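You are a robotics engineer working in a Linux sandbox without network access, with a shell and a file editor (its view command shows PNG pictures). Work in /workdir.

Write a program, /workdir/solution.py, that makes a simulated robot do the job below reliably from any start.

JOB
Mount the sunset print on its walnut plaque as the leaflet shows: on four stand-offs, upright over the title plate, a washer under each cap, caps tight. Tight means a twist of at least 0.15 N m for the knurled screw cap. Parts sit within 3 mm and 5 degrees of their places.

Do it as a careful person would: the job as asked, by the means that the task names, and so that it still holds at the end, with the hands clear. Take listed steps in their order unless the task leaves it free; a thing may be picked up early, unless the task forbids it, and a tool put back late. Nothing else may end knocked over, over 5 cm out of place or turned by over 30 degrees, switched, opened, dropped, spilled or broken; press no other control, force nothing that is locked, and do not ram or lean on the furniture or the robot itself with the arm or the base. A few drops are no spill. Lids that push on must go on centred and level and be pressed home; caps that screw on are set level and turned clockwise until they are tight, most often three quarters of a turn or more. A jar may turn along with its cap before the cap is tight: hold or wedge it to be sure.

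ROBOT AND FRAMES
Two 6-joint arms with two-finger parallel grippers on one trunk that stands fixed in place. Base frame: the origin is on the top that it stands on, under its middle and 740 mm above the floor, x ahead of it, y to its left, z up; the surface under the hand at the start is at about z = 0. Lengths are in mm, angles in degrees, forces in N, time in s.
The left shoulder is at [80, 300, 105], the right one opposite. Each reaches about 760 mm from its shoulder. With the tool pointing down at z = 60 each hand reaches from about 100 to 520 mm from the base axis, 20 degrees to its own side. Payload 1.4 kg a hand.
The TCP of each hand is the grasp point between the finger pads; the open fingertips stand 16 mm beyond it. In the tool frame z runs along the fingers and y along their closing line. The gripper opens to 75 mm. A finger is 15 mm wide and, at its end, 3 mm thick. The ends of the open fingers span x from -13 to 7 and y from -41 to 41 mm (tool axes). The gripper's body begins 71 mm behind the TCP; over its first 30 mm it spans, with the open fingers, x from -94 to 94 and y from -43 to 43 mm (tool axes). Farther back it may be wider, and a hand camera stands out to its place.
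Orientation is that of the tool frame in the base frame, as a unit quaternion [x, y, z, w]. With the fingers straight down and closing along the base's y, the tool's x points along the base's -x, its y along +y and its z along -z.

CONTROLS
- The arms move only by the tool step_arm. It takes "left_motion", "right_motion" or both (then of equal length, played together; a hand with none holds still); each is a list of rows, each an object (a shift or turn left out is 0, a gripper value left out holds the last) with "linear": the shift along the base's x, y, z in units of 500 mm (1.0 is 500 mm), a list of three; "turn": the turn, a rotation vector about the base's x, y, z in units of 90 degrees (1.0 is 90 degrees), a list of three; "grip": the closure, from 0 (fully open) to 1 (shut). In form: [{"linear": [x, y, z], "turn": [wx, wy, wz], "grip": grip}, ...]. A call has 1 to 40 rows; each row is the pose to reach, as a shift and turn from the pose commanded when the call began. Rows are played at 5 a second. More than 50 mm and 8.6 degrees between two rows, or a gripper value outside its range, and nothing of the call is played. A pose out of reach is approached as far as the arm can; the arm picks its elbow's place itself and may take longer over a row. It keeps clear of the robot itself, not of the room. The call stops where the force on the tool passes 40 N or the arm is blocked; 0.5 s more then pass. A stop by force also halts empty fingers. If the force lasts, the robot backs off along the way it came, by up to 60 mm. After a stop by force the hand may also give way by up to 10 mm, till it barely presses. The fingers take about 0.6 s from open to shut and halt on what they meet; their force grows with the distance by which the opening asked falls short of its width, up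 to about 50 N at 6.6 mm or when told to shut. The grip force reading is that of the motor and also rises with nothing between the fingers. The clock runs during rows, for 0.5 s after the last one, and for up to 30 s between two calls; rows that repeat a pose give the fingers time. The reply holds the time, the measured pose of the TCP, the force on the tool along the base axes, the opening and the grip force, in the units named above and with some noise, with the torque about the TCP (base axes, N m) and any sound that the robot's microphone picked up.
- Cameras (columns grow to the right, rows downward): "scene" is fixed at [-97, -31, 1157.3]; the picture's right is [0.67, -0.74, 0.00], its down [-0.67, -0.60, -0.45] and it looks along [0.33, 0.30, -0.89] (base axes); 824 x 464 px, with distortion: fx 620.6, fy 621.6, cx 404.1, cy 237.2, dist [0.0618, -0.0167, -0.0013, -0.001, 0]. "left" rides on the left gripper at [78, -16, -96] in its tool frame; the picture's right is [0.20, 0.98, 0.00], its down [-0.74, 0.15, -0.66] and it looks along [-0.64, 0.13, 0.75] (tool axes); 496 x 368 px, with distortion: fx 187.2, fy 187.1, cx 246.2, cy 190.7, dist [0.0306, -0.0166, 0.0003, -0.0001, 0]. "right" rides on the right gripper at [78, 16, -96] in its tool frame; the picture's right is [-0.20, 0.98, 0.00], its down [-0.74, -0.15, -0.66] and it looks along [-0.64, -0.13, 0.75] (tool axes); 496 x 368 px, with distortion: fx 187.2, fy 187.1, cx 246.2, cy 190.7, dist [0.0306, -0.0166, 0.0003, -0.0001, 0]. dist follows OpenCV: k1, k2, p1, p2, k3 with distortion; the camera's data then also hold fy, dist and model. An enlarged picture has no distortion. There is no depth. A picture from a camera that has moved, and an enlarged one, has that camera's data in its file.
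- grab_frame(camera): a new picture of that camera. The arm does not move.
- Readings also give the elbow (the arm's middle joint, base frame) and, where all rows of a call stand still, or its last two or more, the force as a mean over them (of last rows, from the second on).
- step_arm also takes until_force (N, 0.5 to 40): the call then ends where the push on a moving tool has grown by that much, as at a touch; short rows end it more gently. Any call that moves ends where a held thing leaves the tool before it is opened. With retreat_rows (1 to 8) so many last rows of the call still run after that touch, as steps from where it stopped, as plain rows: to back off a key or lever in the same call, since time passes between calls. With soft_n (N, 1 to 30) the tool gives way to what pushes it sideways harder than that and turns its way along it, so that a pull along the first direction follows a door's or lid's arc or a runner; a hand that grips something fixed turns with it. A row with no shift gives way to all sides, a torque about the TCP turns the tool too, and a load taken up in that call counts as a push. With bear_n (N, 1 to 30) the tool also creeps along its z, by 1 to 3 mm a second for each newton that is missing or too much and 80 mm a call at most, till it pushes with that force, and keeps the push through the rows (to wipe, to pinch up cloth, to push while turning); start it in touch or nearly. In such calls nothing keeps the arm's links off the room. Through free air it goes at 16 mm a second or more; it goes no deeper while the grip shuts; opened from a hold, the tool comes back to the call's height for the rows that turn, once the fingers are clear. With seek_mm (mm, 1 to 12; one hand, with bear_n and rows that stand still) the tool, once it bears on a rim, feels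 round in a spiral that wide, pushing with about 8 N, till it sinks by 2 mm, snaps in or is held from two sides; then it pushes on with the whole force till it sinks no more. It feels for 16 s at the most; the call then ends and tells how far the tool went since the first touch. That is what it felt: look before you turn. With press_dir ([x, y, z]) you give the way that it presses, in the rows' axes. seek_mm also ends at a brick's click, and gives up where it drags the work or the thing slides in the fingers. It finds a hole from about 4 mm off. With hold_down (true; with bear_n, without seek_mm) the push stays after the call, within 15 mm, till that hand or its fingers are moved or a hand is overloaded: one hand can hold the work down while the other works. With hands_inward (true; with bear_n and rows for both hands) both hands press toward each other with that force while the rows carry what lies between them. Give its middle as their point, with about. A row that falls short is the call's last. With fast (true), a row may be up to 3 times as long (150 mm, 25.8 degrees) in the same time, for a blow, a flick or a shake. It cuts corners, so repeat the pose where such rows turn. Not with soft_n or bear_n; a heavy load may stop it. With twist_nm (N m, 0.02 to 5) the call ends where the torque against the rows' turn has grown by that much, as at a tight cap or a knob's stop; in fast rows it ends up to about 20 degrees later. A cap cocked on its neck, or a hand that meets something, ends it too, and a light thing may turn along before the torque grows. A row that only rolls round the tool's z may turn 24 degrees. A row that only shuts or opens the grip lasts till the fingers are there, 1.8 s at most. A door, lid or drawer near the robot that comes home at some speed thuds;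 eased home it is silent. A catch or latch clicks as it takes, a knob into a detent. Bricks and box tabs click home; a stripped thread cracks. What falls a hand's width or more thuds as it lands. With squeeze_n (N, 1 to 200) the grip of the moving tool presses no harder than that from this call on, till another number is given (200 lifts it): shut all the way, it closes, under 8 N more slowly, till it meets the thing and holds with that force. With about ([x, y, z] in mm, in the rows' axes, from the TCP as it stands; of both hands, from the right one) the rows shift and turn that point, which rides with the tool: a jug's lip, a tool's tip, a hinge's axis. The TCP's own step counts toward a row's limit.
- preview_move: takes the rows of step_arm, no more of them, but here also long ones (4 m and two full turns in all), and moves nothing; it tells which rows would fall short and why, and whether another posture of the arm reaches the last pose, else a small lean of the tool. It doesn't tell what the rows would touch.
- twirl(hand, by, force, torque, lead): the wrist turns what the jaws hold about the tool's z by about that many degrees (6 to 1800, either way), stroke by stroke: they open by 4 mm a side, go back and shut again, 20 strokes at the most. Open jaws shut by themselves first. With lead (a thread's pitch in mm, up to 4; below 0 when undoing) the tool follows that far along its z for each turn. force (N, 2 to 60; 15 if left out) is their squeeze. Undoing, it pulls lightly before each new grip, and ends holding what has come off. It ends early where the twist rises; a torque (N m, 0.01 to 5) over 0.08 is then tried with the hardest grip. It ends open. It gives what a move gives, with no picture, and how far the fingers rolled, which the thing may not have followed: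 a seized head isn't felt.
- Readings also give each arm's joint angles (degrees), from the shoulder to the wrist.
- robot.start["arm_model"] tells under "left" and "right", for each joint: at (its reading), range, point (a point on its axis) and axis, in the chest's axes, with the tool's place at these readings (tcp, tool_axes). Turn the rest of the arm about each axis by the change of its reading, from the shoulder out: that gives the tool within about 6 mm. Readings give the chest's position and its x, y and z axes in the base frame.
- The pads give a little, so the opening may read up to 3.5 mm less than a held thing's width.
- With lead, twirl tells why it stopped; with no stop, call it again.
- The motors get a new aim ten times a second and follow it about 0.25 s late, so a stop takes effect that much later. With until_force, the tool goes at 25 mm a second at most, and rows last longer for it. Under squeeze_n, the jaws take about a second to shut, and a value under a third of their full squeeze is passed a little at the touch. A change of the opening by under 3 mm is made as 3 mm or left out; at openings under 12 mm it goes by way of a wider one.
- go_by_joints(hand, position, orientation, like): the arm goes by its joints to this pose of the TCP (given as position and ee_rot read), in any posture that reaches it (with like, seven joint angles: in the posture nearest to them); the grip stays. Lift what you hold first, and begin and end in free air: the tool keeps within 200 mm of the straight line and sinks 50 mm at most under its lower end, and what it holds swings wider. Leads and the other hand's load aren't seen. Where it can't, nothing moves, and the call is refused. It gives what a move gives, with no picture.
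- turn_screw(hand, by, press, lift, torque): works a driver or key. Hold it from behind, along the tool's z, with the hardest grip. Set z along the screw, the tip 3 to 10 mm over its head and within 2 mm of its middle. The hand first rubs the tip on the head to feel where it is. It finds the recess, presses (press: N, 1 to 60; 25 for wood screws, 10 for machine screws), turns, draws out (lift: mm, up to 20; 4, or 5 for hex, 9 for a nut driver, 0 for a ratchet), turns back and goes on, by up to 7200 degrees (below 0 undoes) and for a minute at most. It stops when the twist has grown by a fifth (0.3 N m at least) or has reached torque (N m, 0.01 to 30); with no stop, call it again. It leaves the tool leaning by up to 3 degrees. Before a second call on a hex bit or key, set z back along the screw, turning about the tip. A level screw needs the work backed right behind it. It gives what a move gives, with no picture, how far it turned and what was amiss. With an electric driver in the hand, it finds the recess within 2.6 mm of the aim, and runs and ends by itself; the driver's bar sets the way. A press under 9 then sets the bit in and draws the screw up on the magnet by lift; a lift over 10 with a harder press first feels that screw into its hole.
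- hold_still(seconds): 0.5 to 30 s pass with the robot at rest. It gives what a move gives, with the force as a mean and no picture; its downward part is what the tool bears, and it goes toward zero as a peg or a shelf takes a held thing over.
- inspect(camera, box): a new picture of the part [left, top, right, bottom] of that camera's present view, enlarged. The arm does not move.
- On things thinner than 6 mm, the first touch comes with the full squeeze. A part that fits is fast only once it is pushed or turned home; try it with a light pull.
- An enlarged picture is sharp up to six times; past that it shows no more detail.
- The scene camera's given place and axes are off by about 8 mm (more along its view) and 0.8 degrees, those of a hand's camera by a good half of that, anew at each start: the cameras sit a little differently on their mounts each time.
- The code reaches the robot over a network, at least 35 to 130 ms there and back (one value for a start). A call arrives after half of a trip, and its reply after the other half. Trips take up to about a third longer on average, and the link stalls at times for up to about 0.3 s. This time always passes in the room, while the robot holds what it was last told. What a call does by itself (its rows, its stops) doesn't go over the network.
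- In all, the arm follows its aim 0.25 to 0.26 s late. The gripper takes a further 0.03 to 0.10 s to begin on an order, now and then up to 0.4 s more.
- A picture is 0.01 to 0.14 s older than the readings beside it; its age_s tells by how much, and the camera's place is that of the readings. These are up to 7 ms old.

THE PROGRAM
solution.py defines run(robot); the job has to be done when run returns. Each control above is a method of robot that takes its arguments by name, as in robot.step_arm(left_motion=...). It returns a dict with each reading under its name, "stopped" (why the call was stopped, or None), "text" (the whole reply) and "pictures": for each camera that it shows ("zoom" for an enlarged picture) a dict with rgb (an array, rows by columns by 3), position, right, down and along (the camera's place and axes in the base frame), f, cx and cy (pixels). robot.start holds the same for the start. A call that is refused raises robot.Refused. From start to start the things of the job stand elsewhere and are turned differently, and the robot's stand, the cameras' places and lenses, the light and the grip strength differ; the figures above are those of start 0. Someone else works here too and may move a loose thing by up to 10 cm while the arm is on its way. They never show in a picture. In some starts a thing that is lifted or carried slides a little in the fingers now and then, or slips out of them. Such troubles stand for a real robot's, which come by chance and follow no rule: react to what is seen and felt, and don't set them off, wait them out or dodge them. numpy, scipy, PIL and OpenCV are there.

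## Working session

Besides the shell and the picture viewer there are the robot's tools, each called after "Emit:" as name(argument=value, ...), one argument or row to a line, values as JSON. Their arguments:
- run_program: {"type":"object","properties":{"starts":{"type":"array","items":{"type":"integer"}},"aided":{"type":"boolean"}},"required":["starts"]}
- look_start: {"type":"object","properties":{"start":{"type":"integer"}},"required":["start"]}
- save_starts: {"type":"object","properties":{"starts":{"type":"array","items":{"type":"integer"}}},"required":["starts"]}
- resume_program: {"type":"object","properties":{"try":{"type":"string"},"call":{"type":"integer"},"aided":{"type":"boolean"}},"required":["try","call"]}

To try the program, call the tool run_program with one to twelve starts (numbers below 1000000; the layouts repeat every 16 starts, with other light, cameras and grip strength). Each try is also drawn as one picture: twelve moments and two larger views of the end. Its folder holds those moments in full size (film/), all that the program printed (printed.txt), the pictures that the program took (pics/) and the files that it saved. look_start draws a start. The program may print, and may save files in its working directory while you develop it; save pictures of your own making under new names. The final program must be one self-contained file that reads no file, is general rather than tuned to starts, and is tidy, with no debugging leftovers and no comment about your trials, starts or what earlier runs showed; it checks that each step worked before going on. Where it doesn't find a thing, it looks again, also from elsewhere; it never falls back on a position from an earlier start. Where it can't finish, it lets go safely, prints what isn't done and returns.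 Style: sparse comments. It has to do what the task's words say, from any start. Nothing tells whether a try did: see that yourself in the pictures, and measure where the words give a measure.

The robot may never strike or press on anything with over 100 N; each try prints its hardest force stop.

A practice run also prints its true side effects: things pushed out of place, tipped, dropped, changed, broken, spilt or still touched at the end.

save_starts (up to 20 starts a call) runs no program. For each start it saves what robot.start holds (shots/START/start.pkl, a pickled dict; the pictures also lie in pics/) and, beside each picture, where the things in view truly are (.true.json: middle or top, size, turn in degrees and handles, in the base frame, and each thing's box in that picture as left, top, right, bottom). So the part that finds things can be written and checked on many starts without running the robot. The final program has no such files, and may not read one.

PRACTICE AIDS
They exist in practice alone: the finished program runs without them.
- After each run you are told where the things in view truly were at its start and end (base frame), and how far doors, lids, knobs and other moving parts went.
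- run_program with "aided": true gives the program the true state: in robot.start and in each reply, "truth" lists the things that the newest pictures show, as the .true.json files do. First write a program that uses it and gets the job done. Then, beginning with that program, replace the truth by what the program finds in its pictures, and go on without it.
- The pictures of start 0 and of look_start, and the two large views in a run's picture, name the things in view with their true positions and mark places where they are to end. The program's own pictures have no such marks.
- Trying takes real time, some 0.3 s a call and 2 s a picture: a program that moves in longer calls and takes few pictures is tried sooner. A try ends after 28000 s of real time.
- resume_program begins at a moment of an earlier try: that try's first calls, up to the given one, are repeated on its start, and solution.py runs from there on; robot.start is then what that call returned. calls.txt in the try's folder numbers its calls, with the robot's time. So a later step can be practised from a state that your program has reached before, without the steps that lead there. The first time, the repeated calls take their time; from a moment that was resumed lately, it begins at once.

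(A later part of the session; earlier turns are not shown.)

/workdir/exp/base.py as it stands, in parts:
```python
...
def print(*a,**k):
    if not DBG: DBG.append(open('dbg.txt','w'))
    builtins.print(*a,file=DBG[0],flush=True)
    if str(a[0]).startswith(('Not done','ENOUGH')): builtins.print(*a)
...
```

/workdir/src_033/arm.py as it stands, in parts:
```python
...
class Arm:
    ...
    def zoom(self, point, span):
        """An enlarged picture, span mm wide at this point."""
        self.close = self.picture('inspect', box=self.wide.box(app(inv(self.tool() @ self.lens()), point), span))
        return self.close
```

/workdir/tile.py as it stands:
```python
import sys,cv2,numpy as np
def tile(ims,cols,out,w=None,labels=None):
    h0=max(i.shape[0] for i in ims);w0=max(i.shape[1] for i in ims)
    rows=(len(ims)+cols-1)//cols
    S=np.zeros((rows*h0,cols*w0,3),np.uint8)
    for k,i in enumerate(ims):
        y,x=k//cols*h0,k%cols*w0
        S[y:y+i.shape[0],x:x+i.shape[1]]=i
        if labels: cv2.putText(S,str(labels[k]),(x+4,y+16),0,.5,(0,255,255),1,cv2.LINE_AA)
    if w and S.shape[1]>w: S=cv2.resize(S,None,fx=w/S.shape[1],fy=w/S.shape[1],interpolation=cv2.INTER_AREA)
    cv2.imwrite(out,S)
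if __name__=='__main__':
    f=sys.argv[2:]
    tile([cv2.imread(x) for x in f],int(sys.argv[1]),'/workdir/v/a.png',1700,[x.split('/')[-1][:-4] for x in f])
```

View /workdir/v/end033_caps.png

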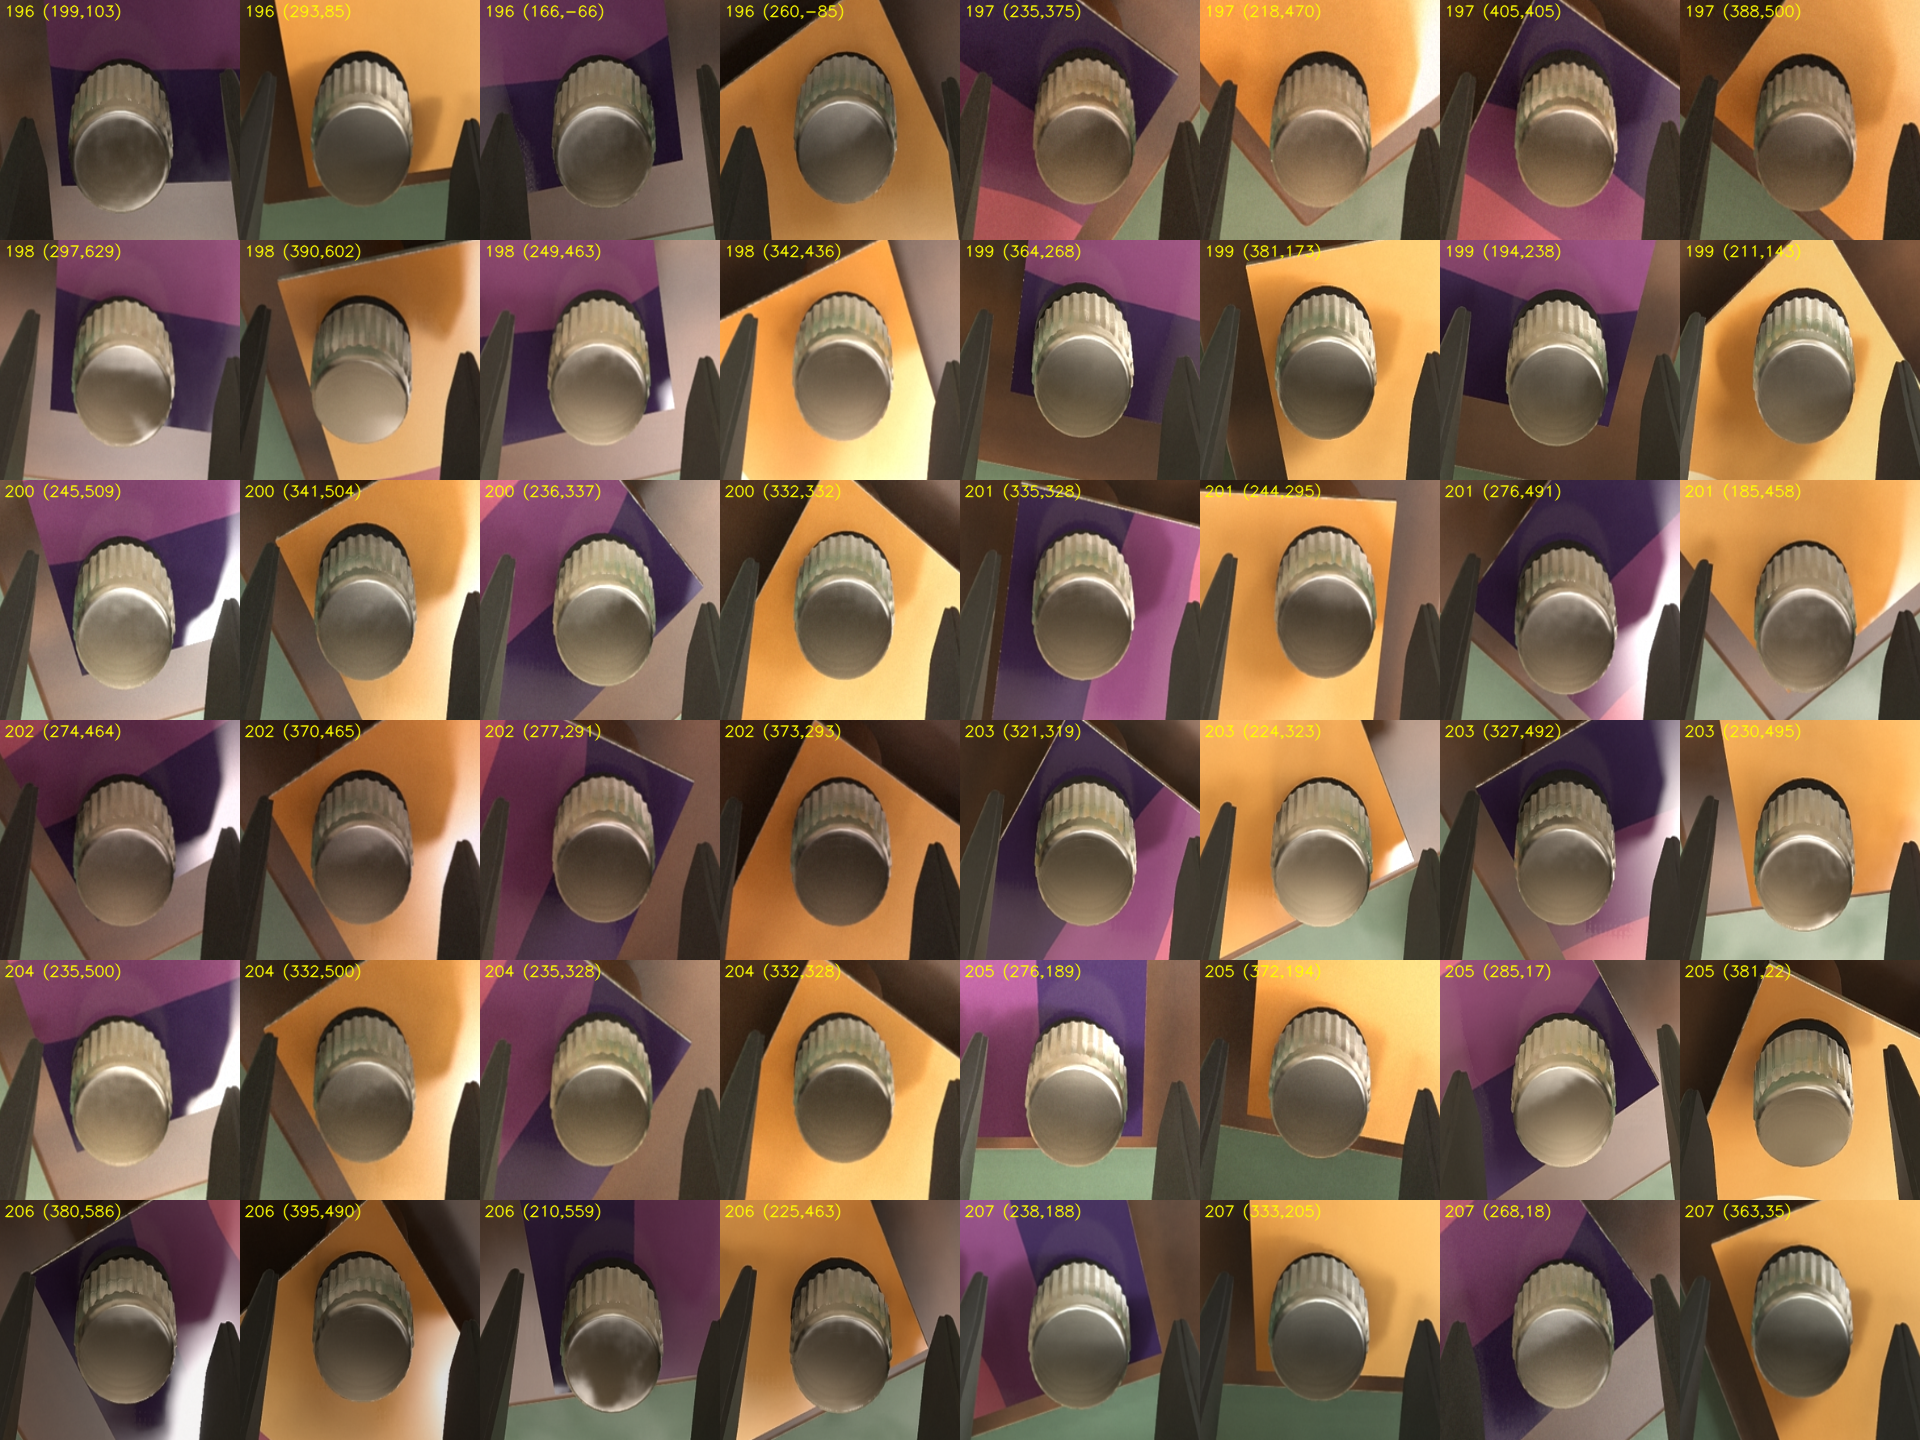

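```bash
cd /workdir && cat > t43.py <<'EOF'
import glob, cv2, sys
from tile import tile
def num(f): return int(f.split('/')[-1].split('_')[0])
for s in (205, 207):
    fs = sorted(glob.glob(f'runs/033_start{s}/pics/*zoom.png'), key=num)
    print(s, len(fs))
    tile([cv2.resize(cv2.imread(f), (124,124), interpolation=cv2.INTER_AREA) for f in fs], 16, f'v/zooms_{s}.png', 1984, [num(f) for f in fs])
EOF
python3 t43.py; for s in $(seq 196 207); do echo -n "$s zooms $(ls runs/033_start$s/pics/*zoom.png | wc -l); "; done; echo; grep -vhE "step_arm|grab_frame|inspect" runs/033_start*/calls.txt | awk '{print $4}' | sort | uniq -c
```

```text
205 150
207 195
196 zooms 98; 197 zooms 102; 198 zooms 106; 199 zooms 121; 200 zooms 97; 201 zooms 114; 202 zooms 113; 203 zooms 117; 204 zooms 100; 205 zooms 150; 206 zooms 125; 207 zooms 195; 
     55 go_by_joints
    465 hold_still
```

View /workdir/v/zooms_207.png

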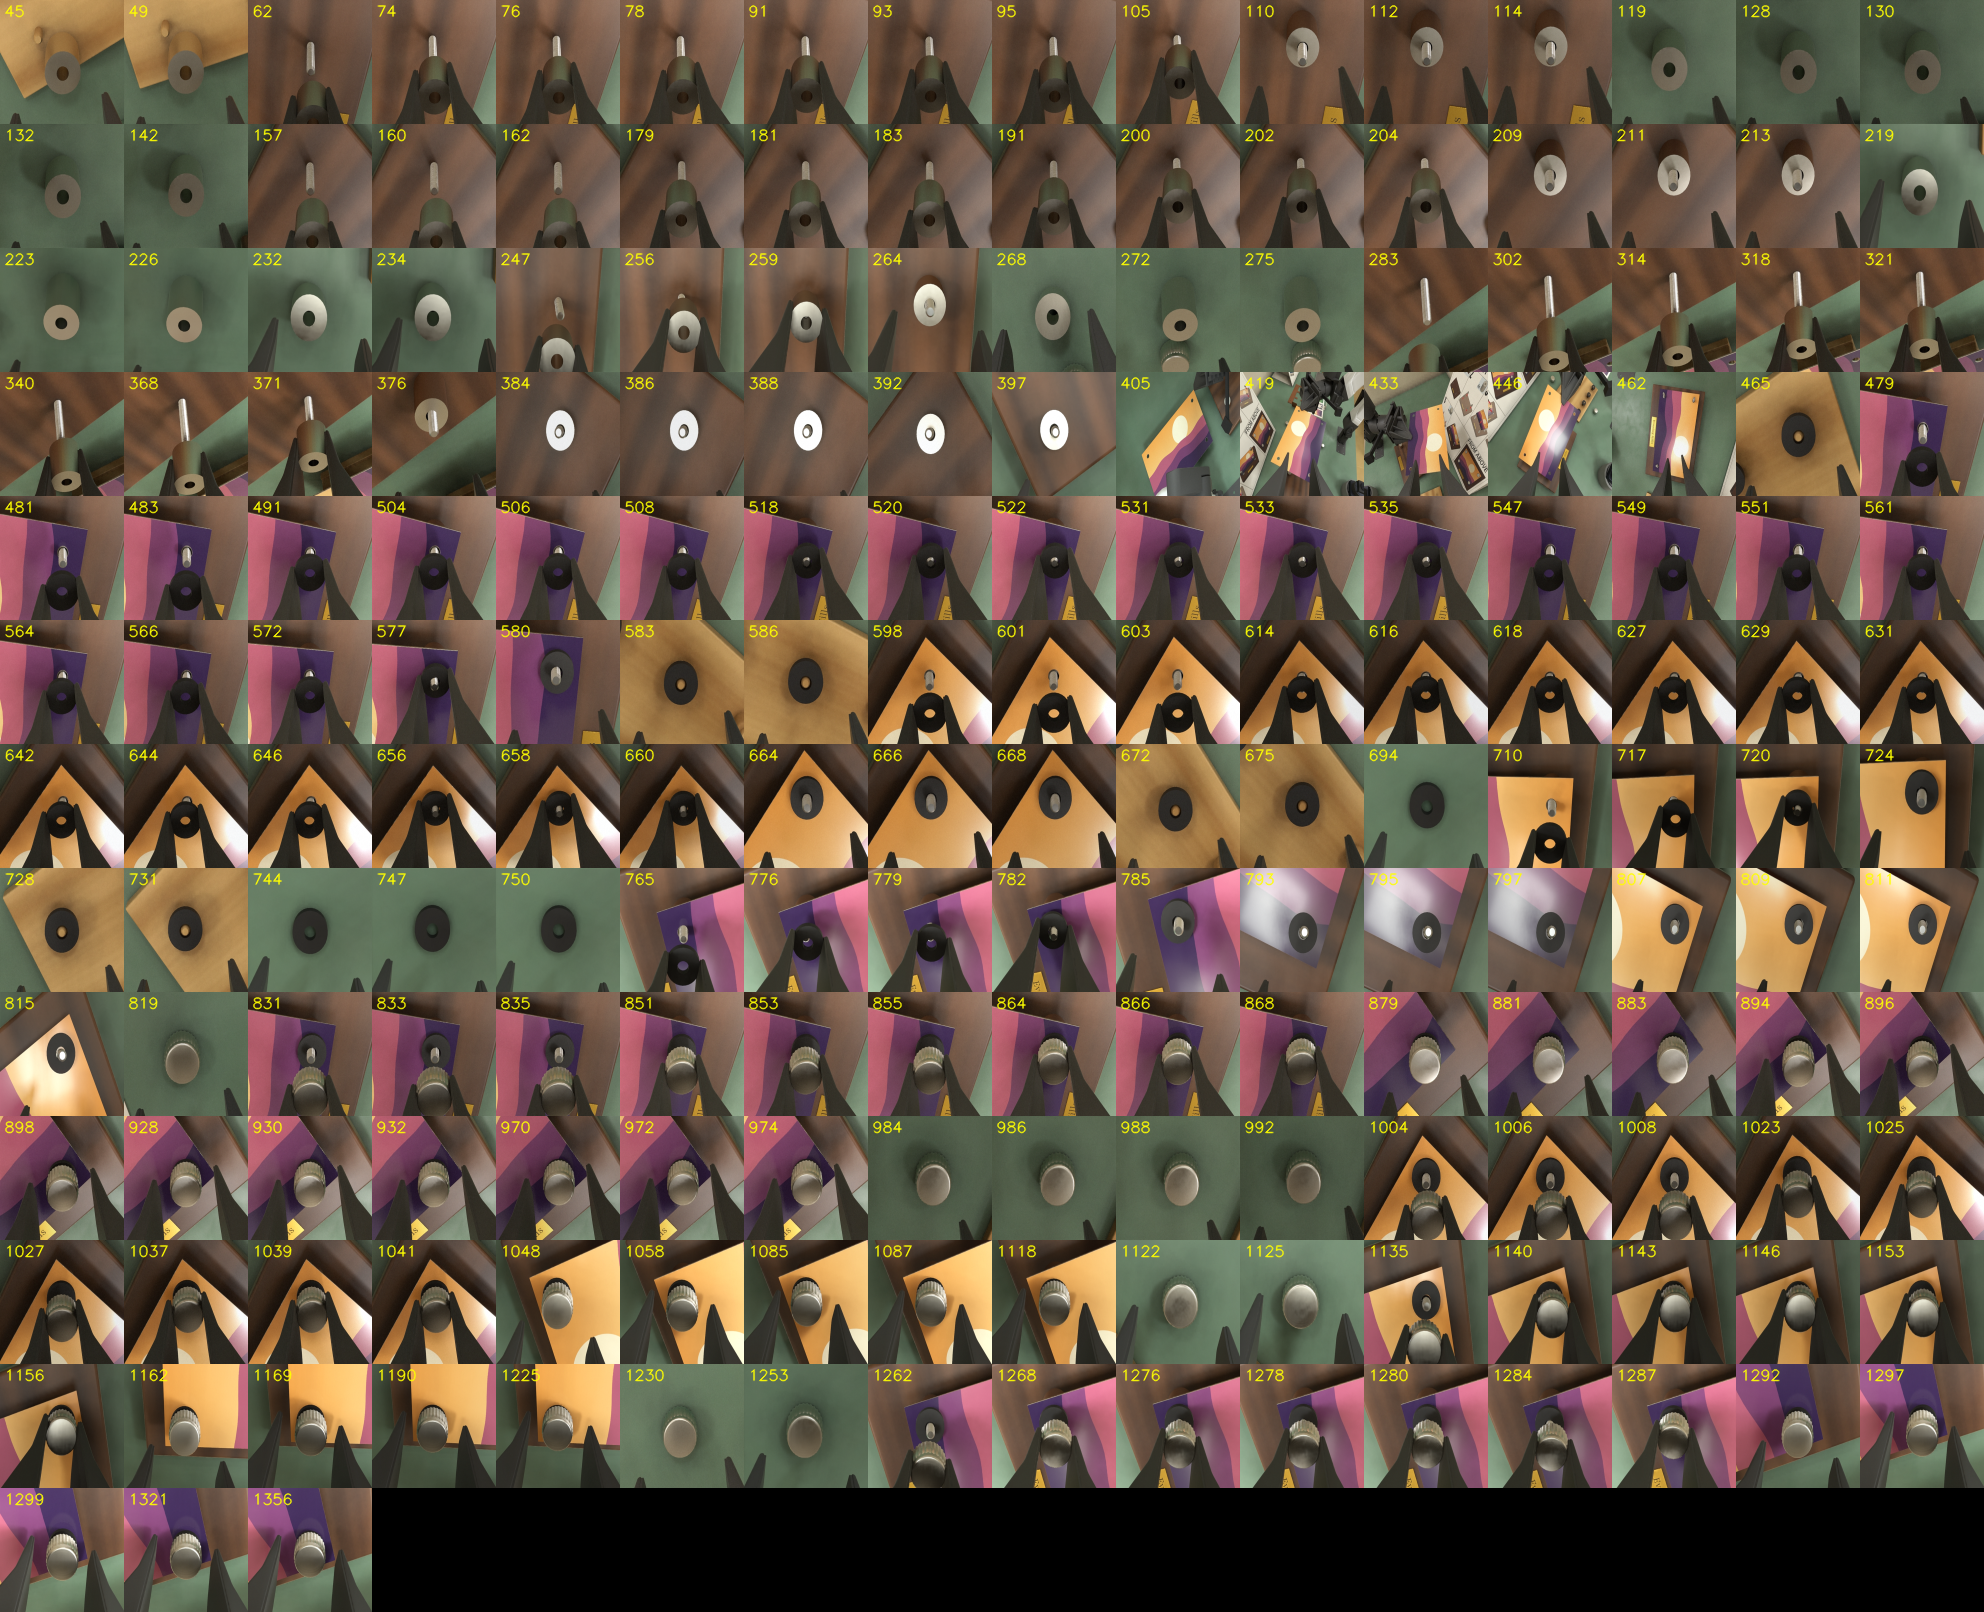

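View /workdir/v/zooms_205.png

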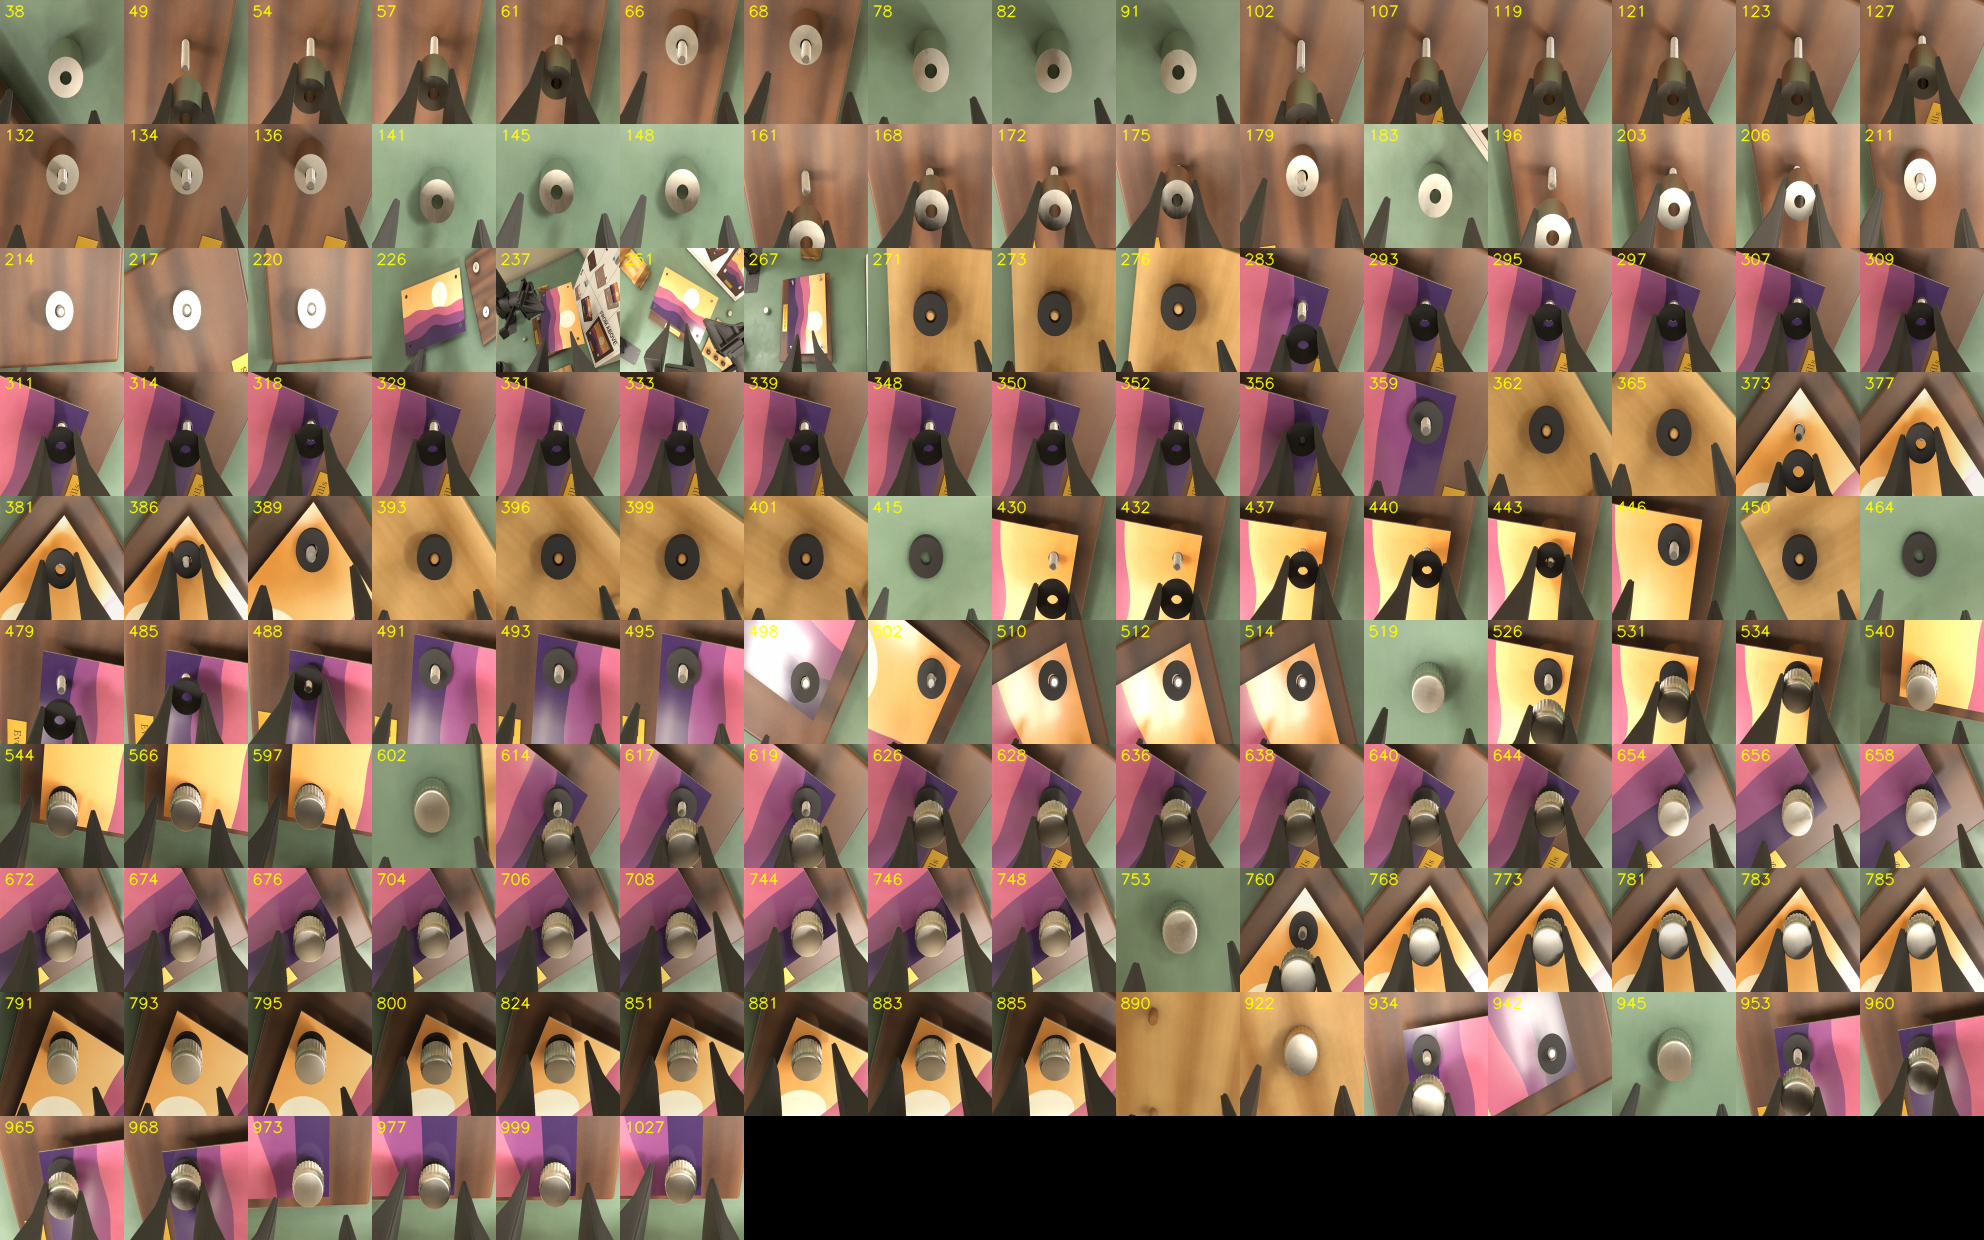

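```bash
cd /workdir && python3 - <<'EOF'
import glob, cv2
from tile import tile
def num(f): return int(f.split('/')[-1].split('_')[0])
fs = [f for f in sorted(glob.glob('runs/033_start205/pics/*.png'), key=num) if 920 <= num(f) <= 953 and 'zoom' not in f]
print([f.split('/')[-1] for f in fs])
tile([cv2.imread(f) for f in fs], 3, 'v/cap205.png', 1500, [f.split('/')[-1][:-4] for f in fs])
EOF
sed -n '858,892p' runs/033_start205/calls.txt | tr '\n' ';'; echo; md5sum solution.py runs/033_start205/solution.py; grep -nE "open\(|pickle|truth|#D|np\.load|imread" solution.py; head -16 solution.py
```

```text
['921_left.png', '933_left.png', '941_left.png', '944_left.png', '952_left.png']
858 1353.8 s grab_frame;859 1358.8 s step_arm;860 1366.1 s step_arm;861 1366.2 s grab_frame;862 1366.4 s inspect;863 1369.6 s step_arm;864 1371.0 s step_arm;865 1372.3 s step_arm;866 1373.5 s step_arm;867 1374.7 s step_arm;868 1376.0 s step_arm;869 1377.2 s step_arm;870 1379.7 s step_arm;871 1381.9 s step_arm;872 1389.5 s step_arm;873 1389.6 s grab_frame;874 1389.8 s inspect;875 1394.9 s step_arm;876 1396.6 s step_arm;877 1398.0 s step_arm;878 1399.5 s step_arm;879 1401.3 s step_arm;880 1404.8 s step_arm;881 1404.9 s grab_frame;882 1405.1 s inspect;883 1407.8 s step_arm;884 1408.0 s grab_frame;885 1408.2 s inspect;886 1411.0 s step_arm;887 1412.6 s step_arm;888 1414.9 s step_arm;889 1416.9 s step_arm;890 1423.5 s step_arm;891 1423.6 s grab_frame;892 1423.7 s inspect;
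3035d9db0d0fe9de5709299ea0d6b802  solution.py
3035d9db0d0fe9de5709299ea0d6b802  runs/033_start205/solution.py
"""Mounts the sunset print on its plaque: stand-offs, print, washers, caps.

Lengths are in mm and angles in degrees; poses are 4 x 4 matrices in the base frame.
"""
import contextlib
import copy
import functools
import itertools
import math
import numpy as np
import cv2
from scipy import linalg, ndimage
from scipy.spatial import ConvexHull
from scipy.spatial.transform import Rotation as Rot

UP = np.array([0., 0., 1.])
```

View /workdir/v/cap205.png

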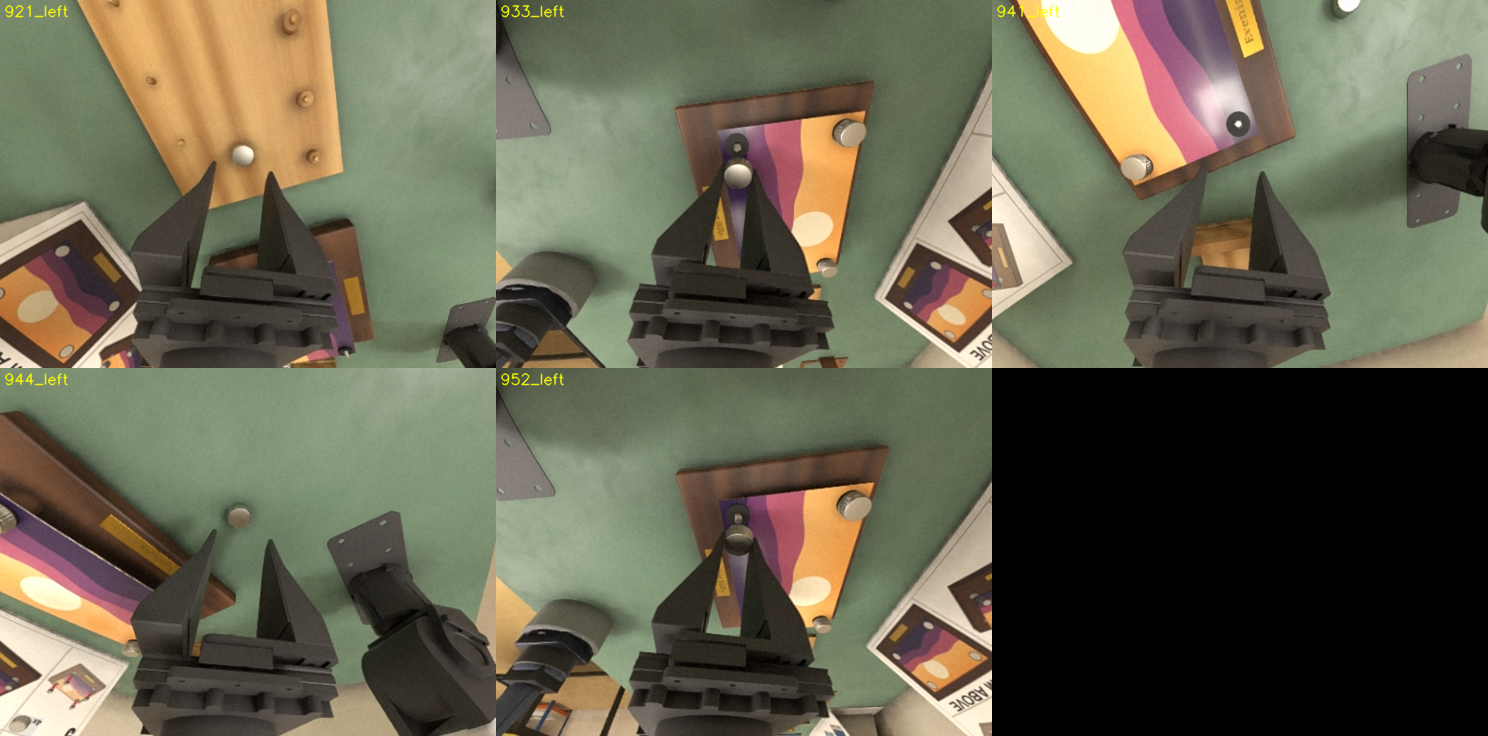

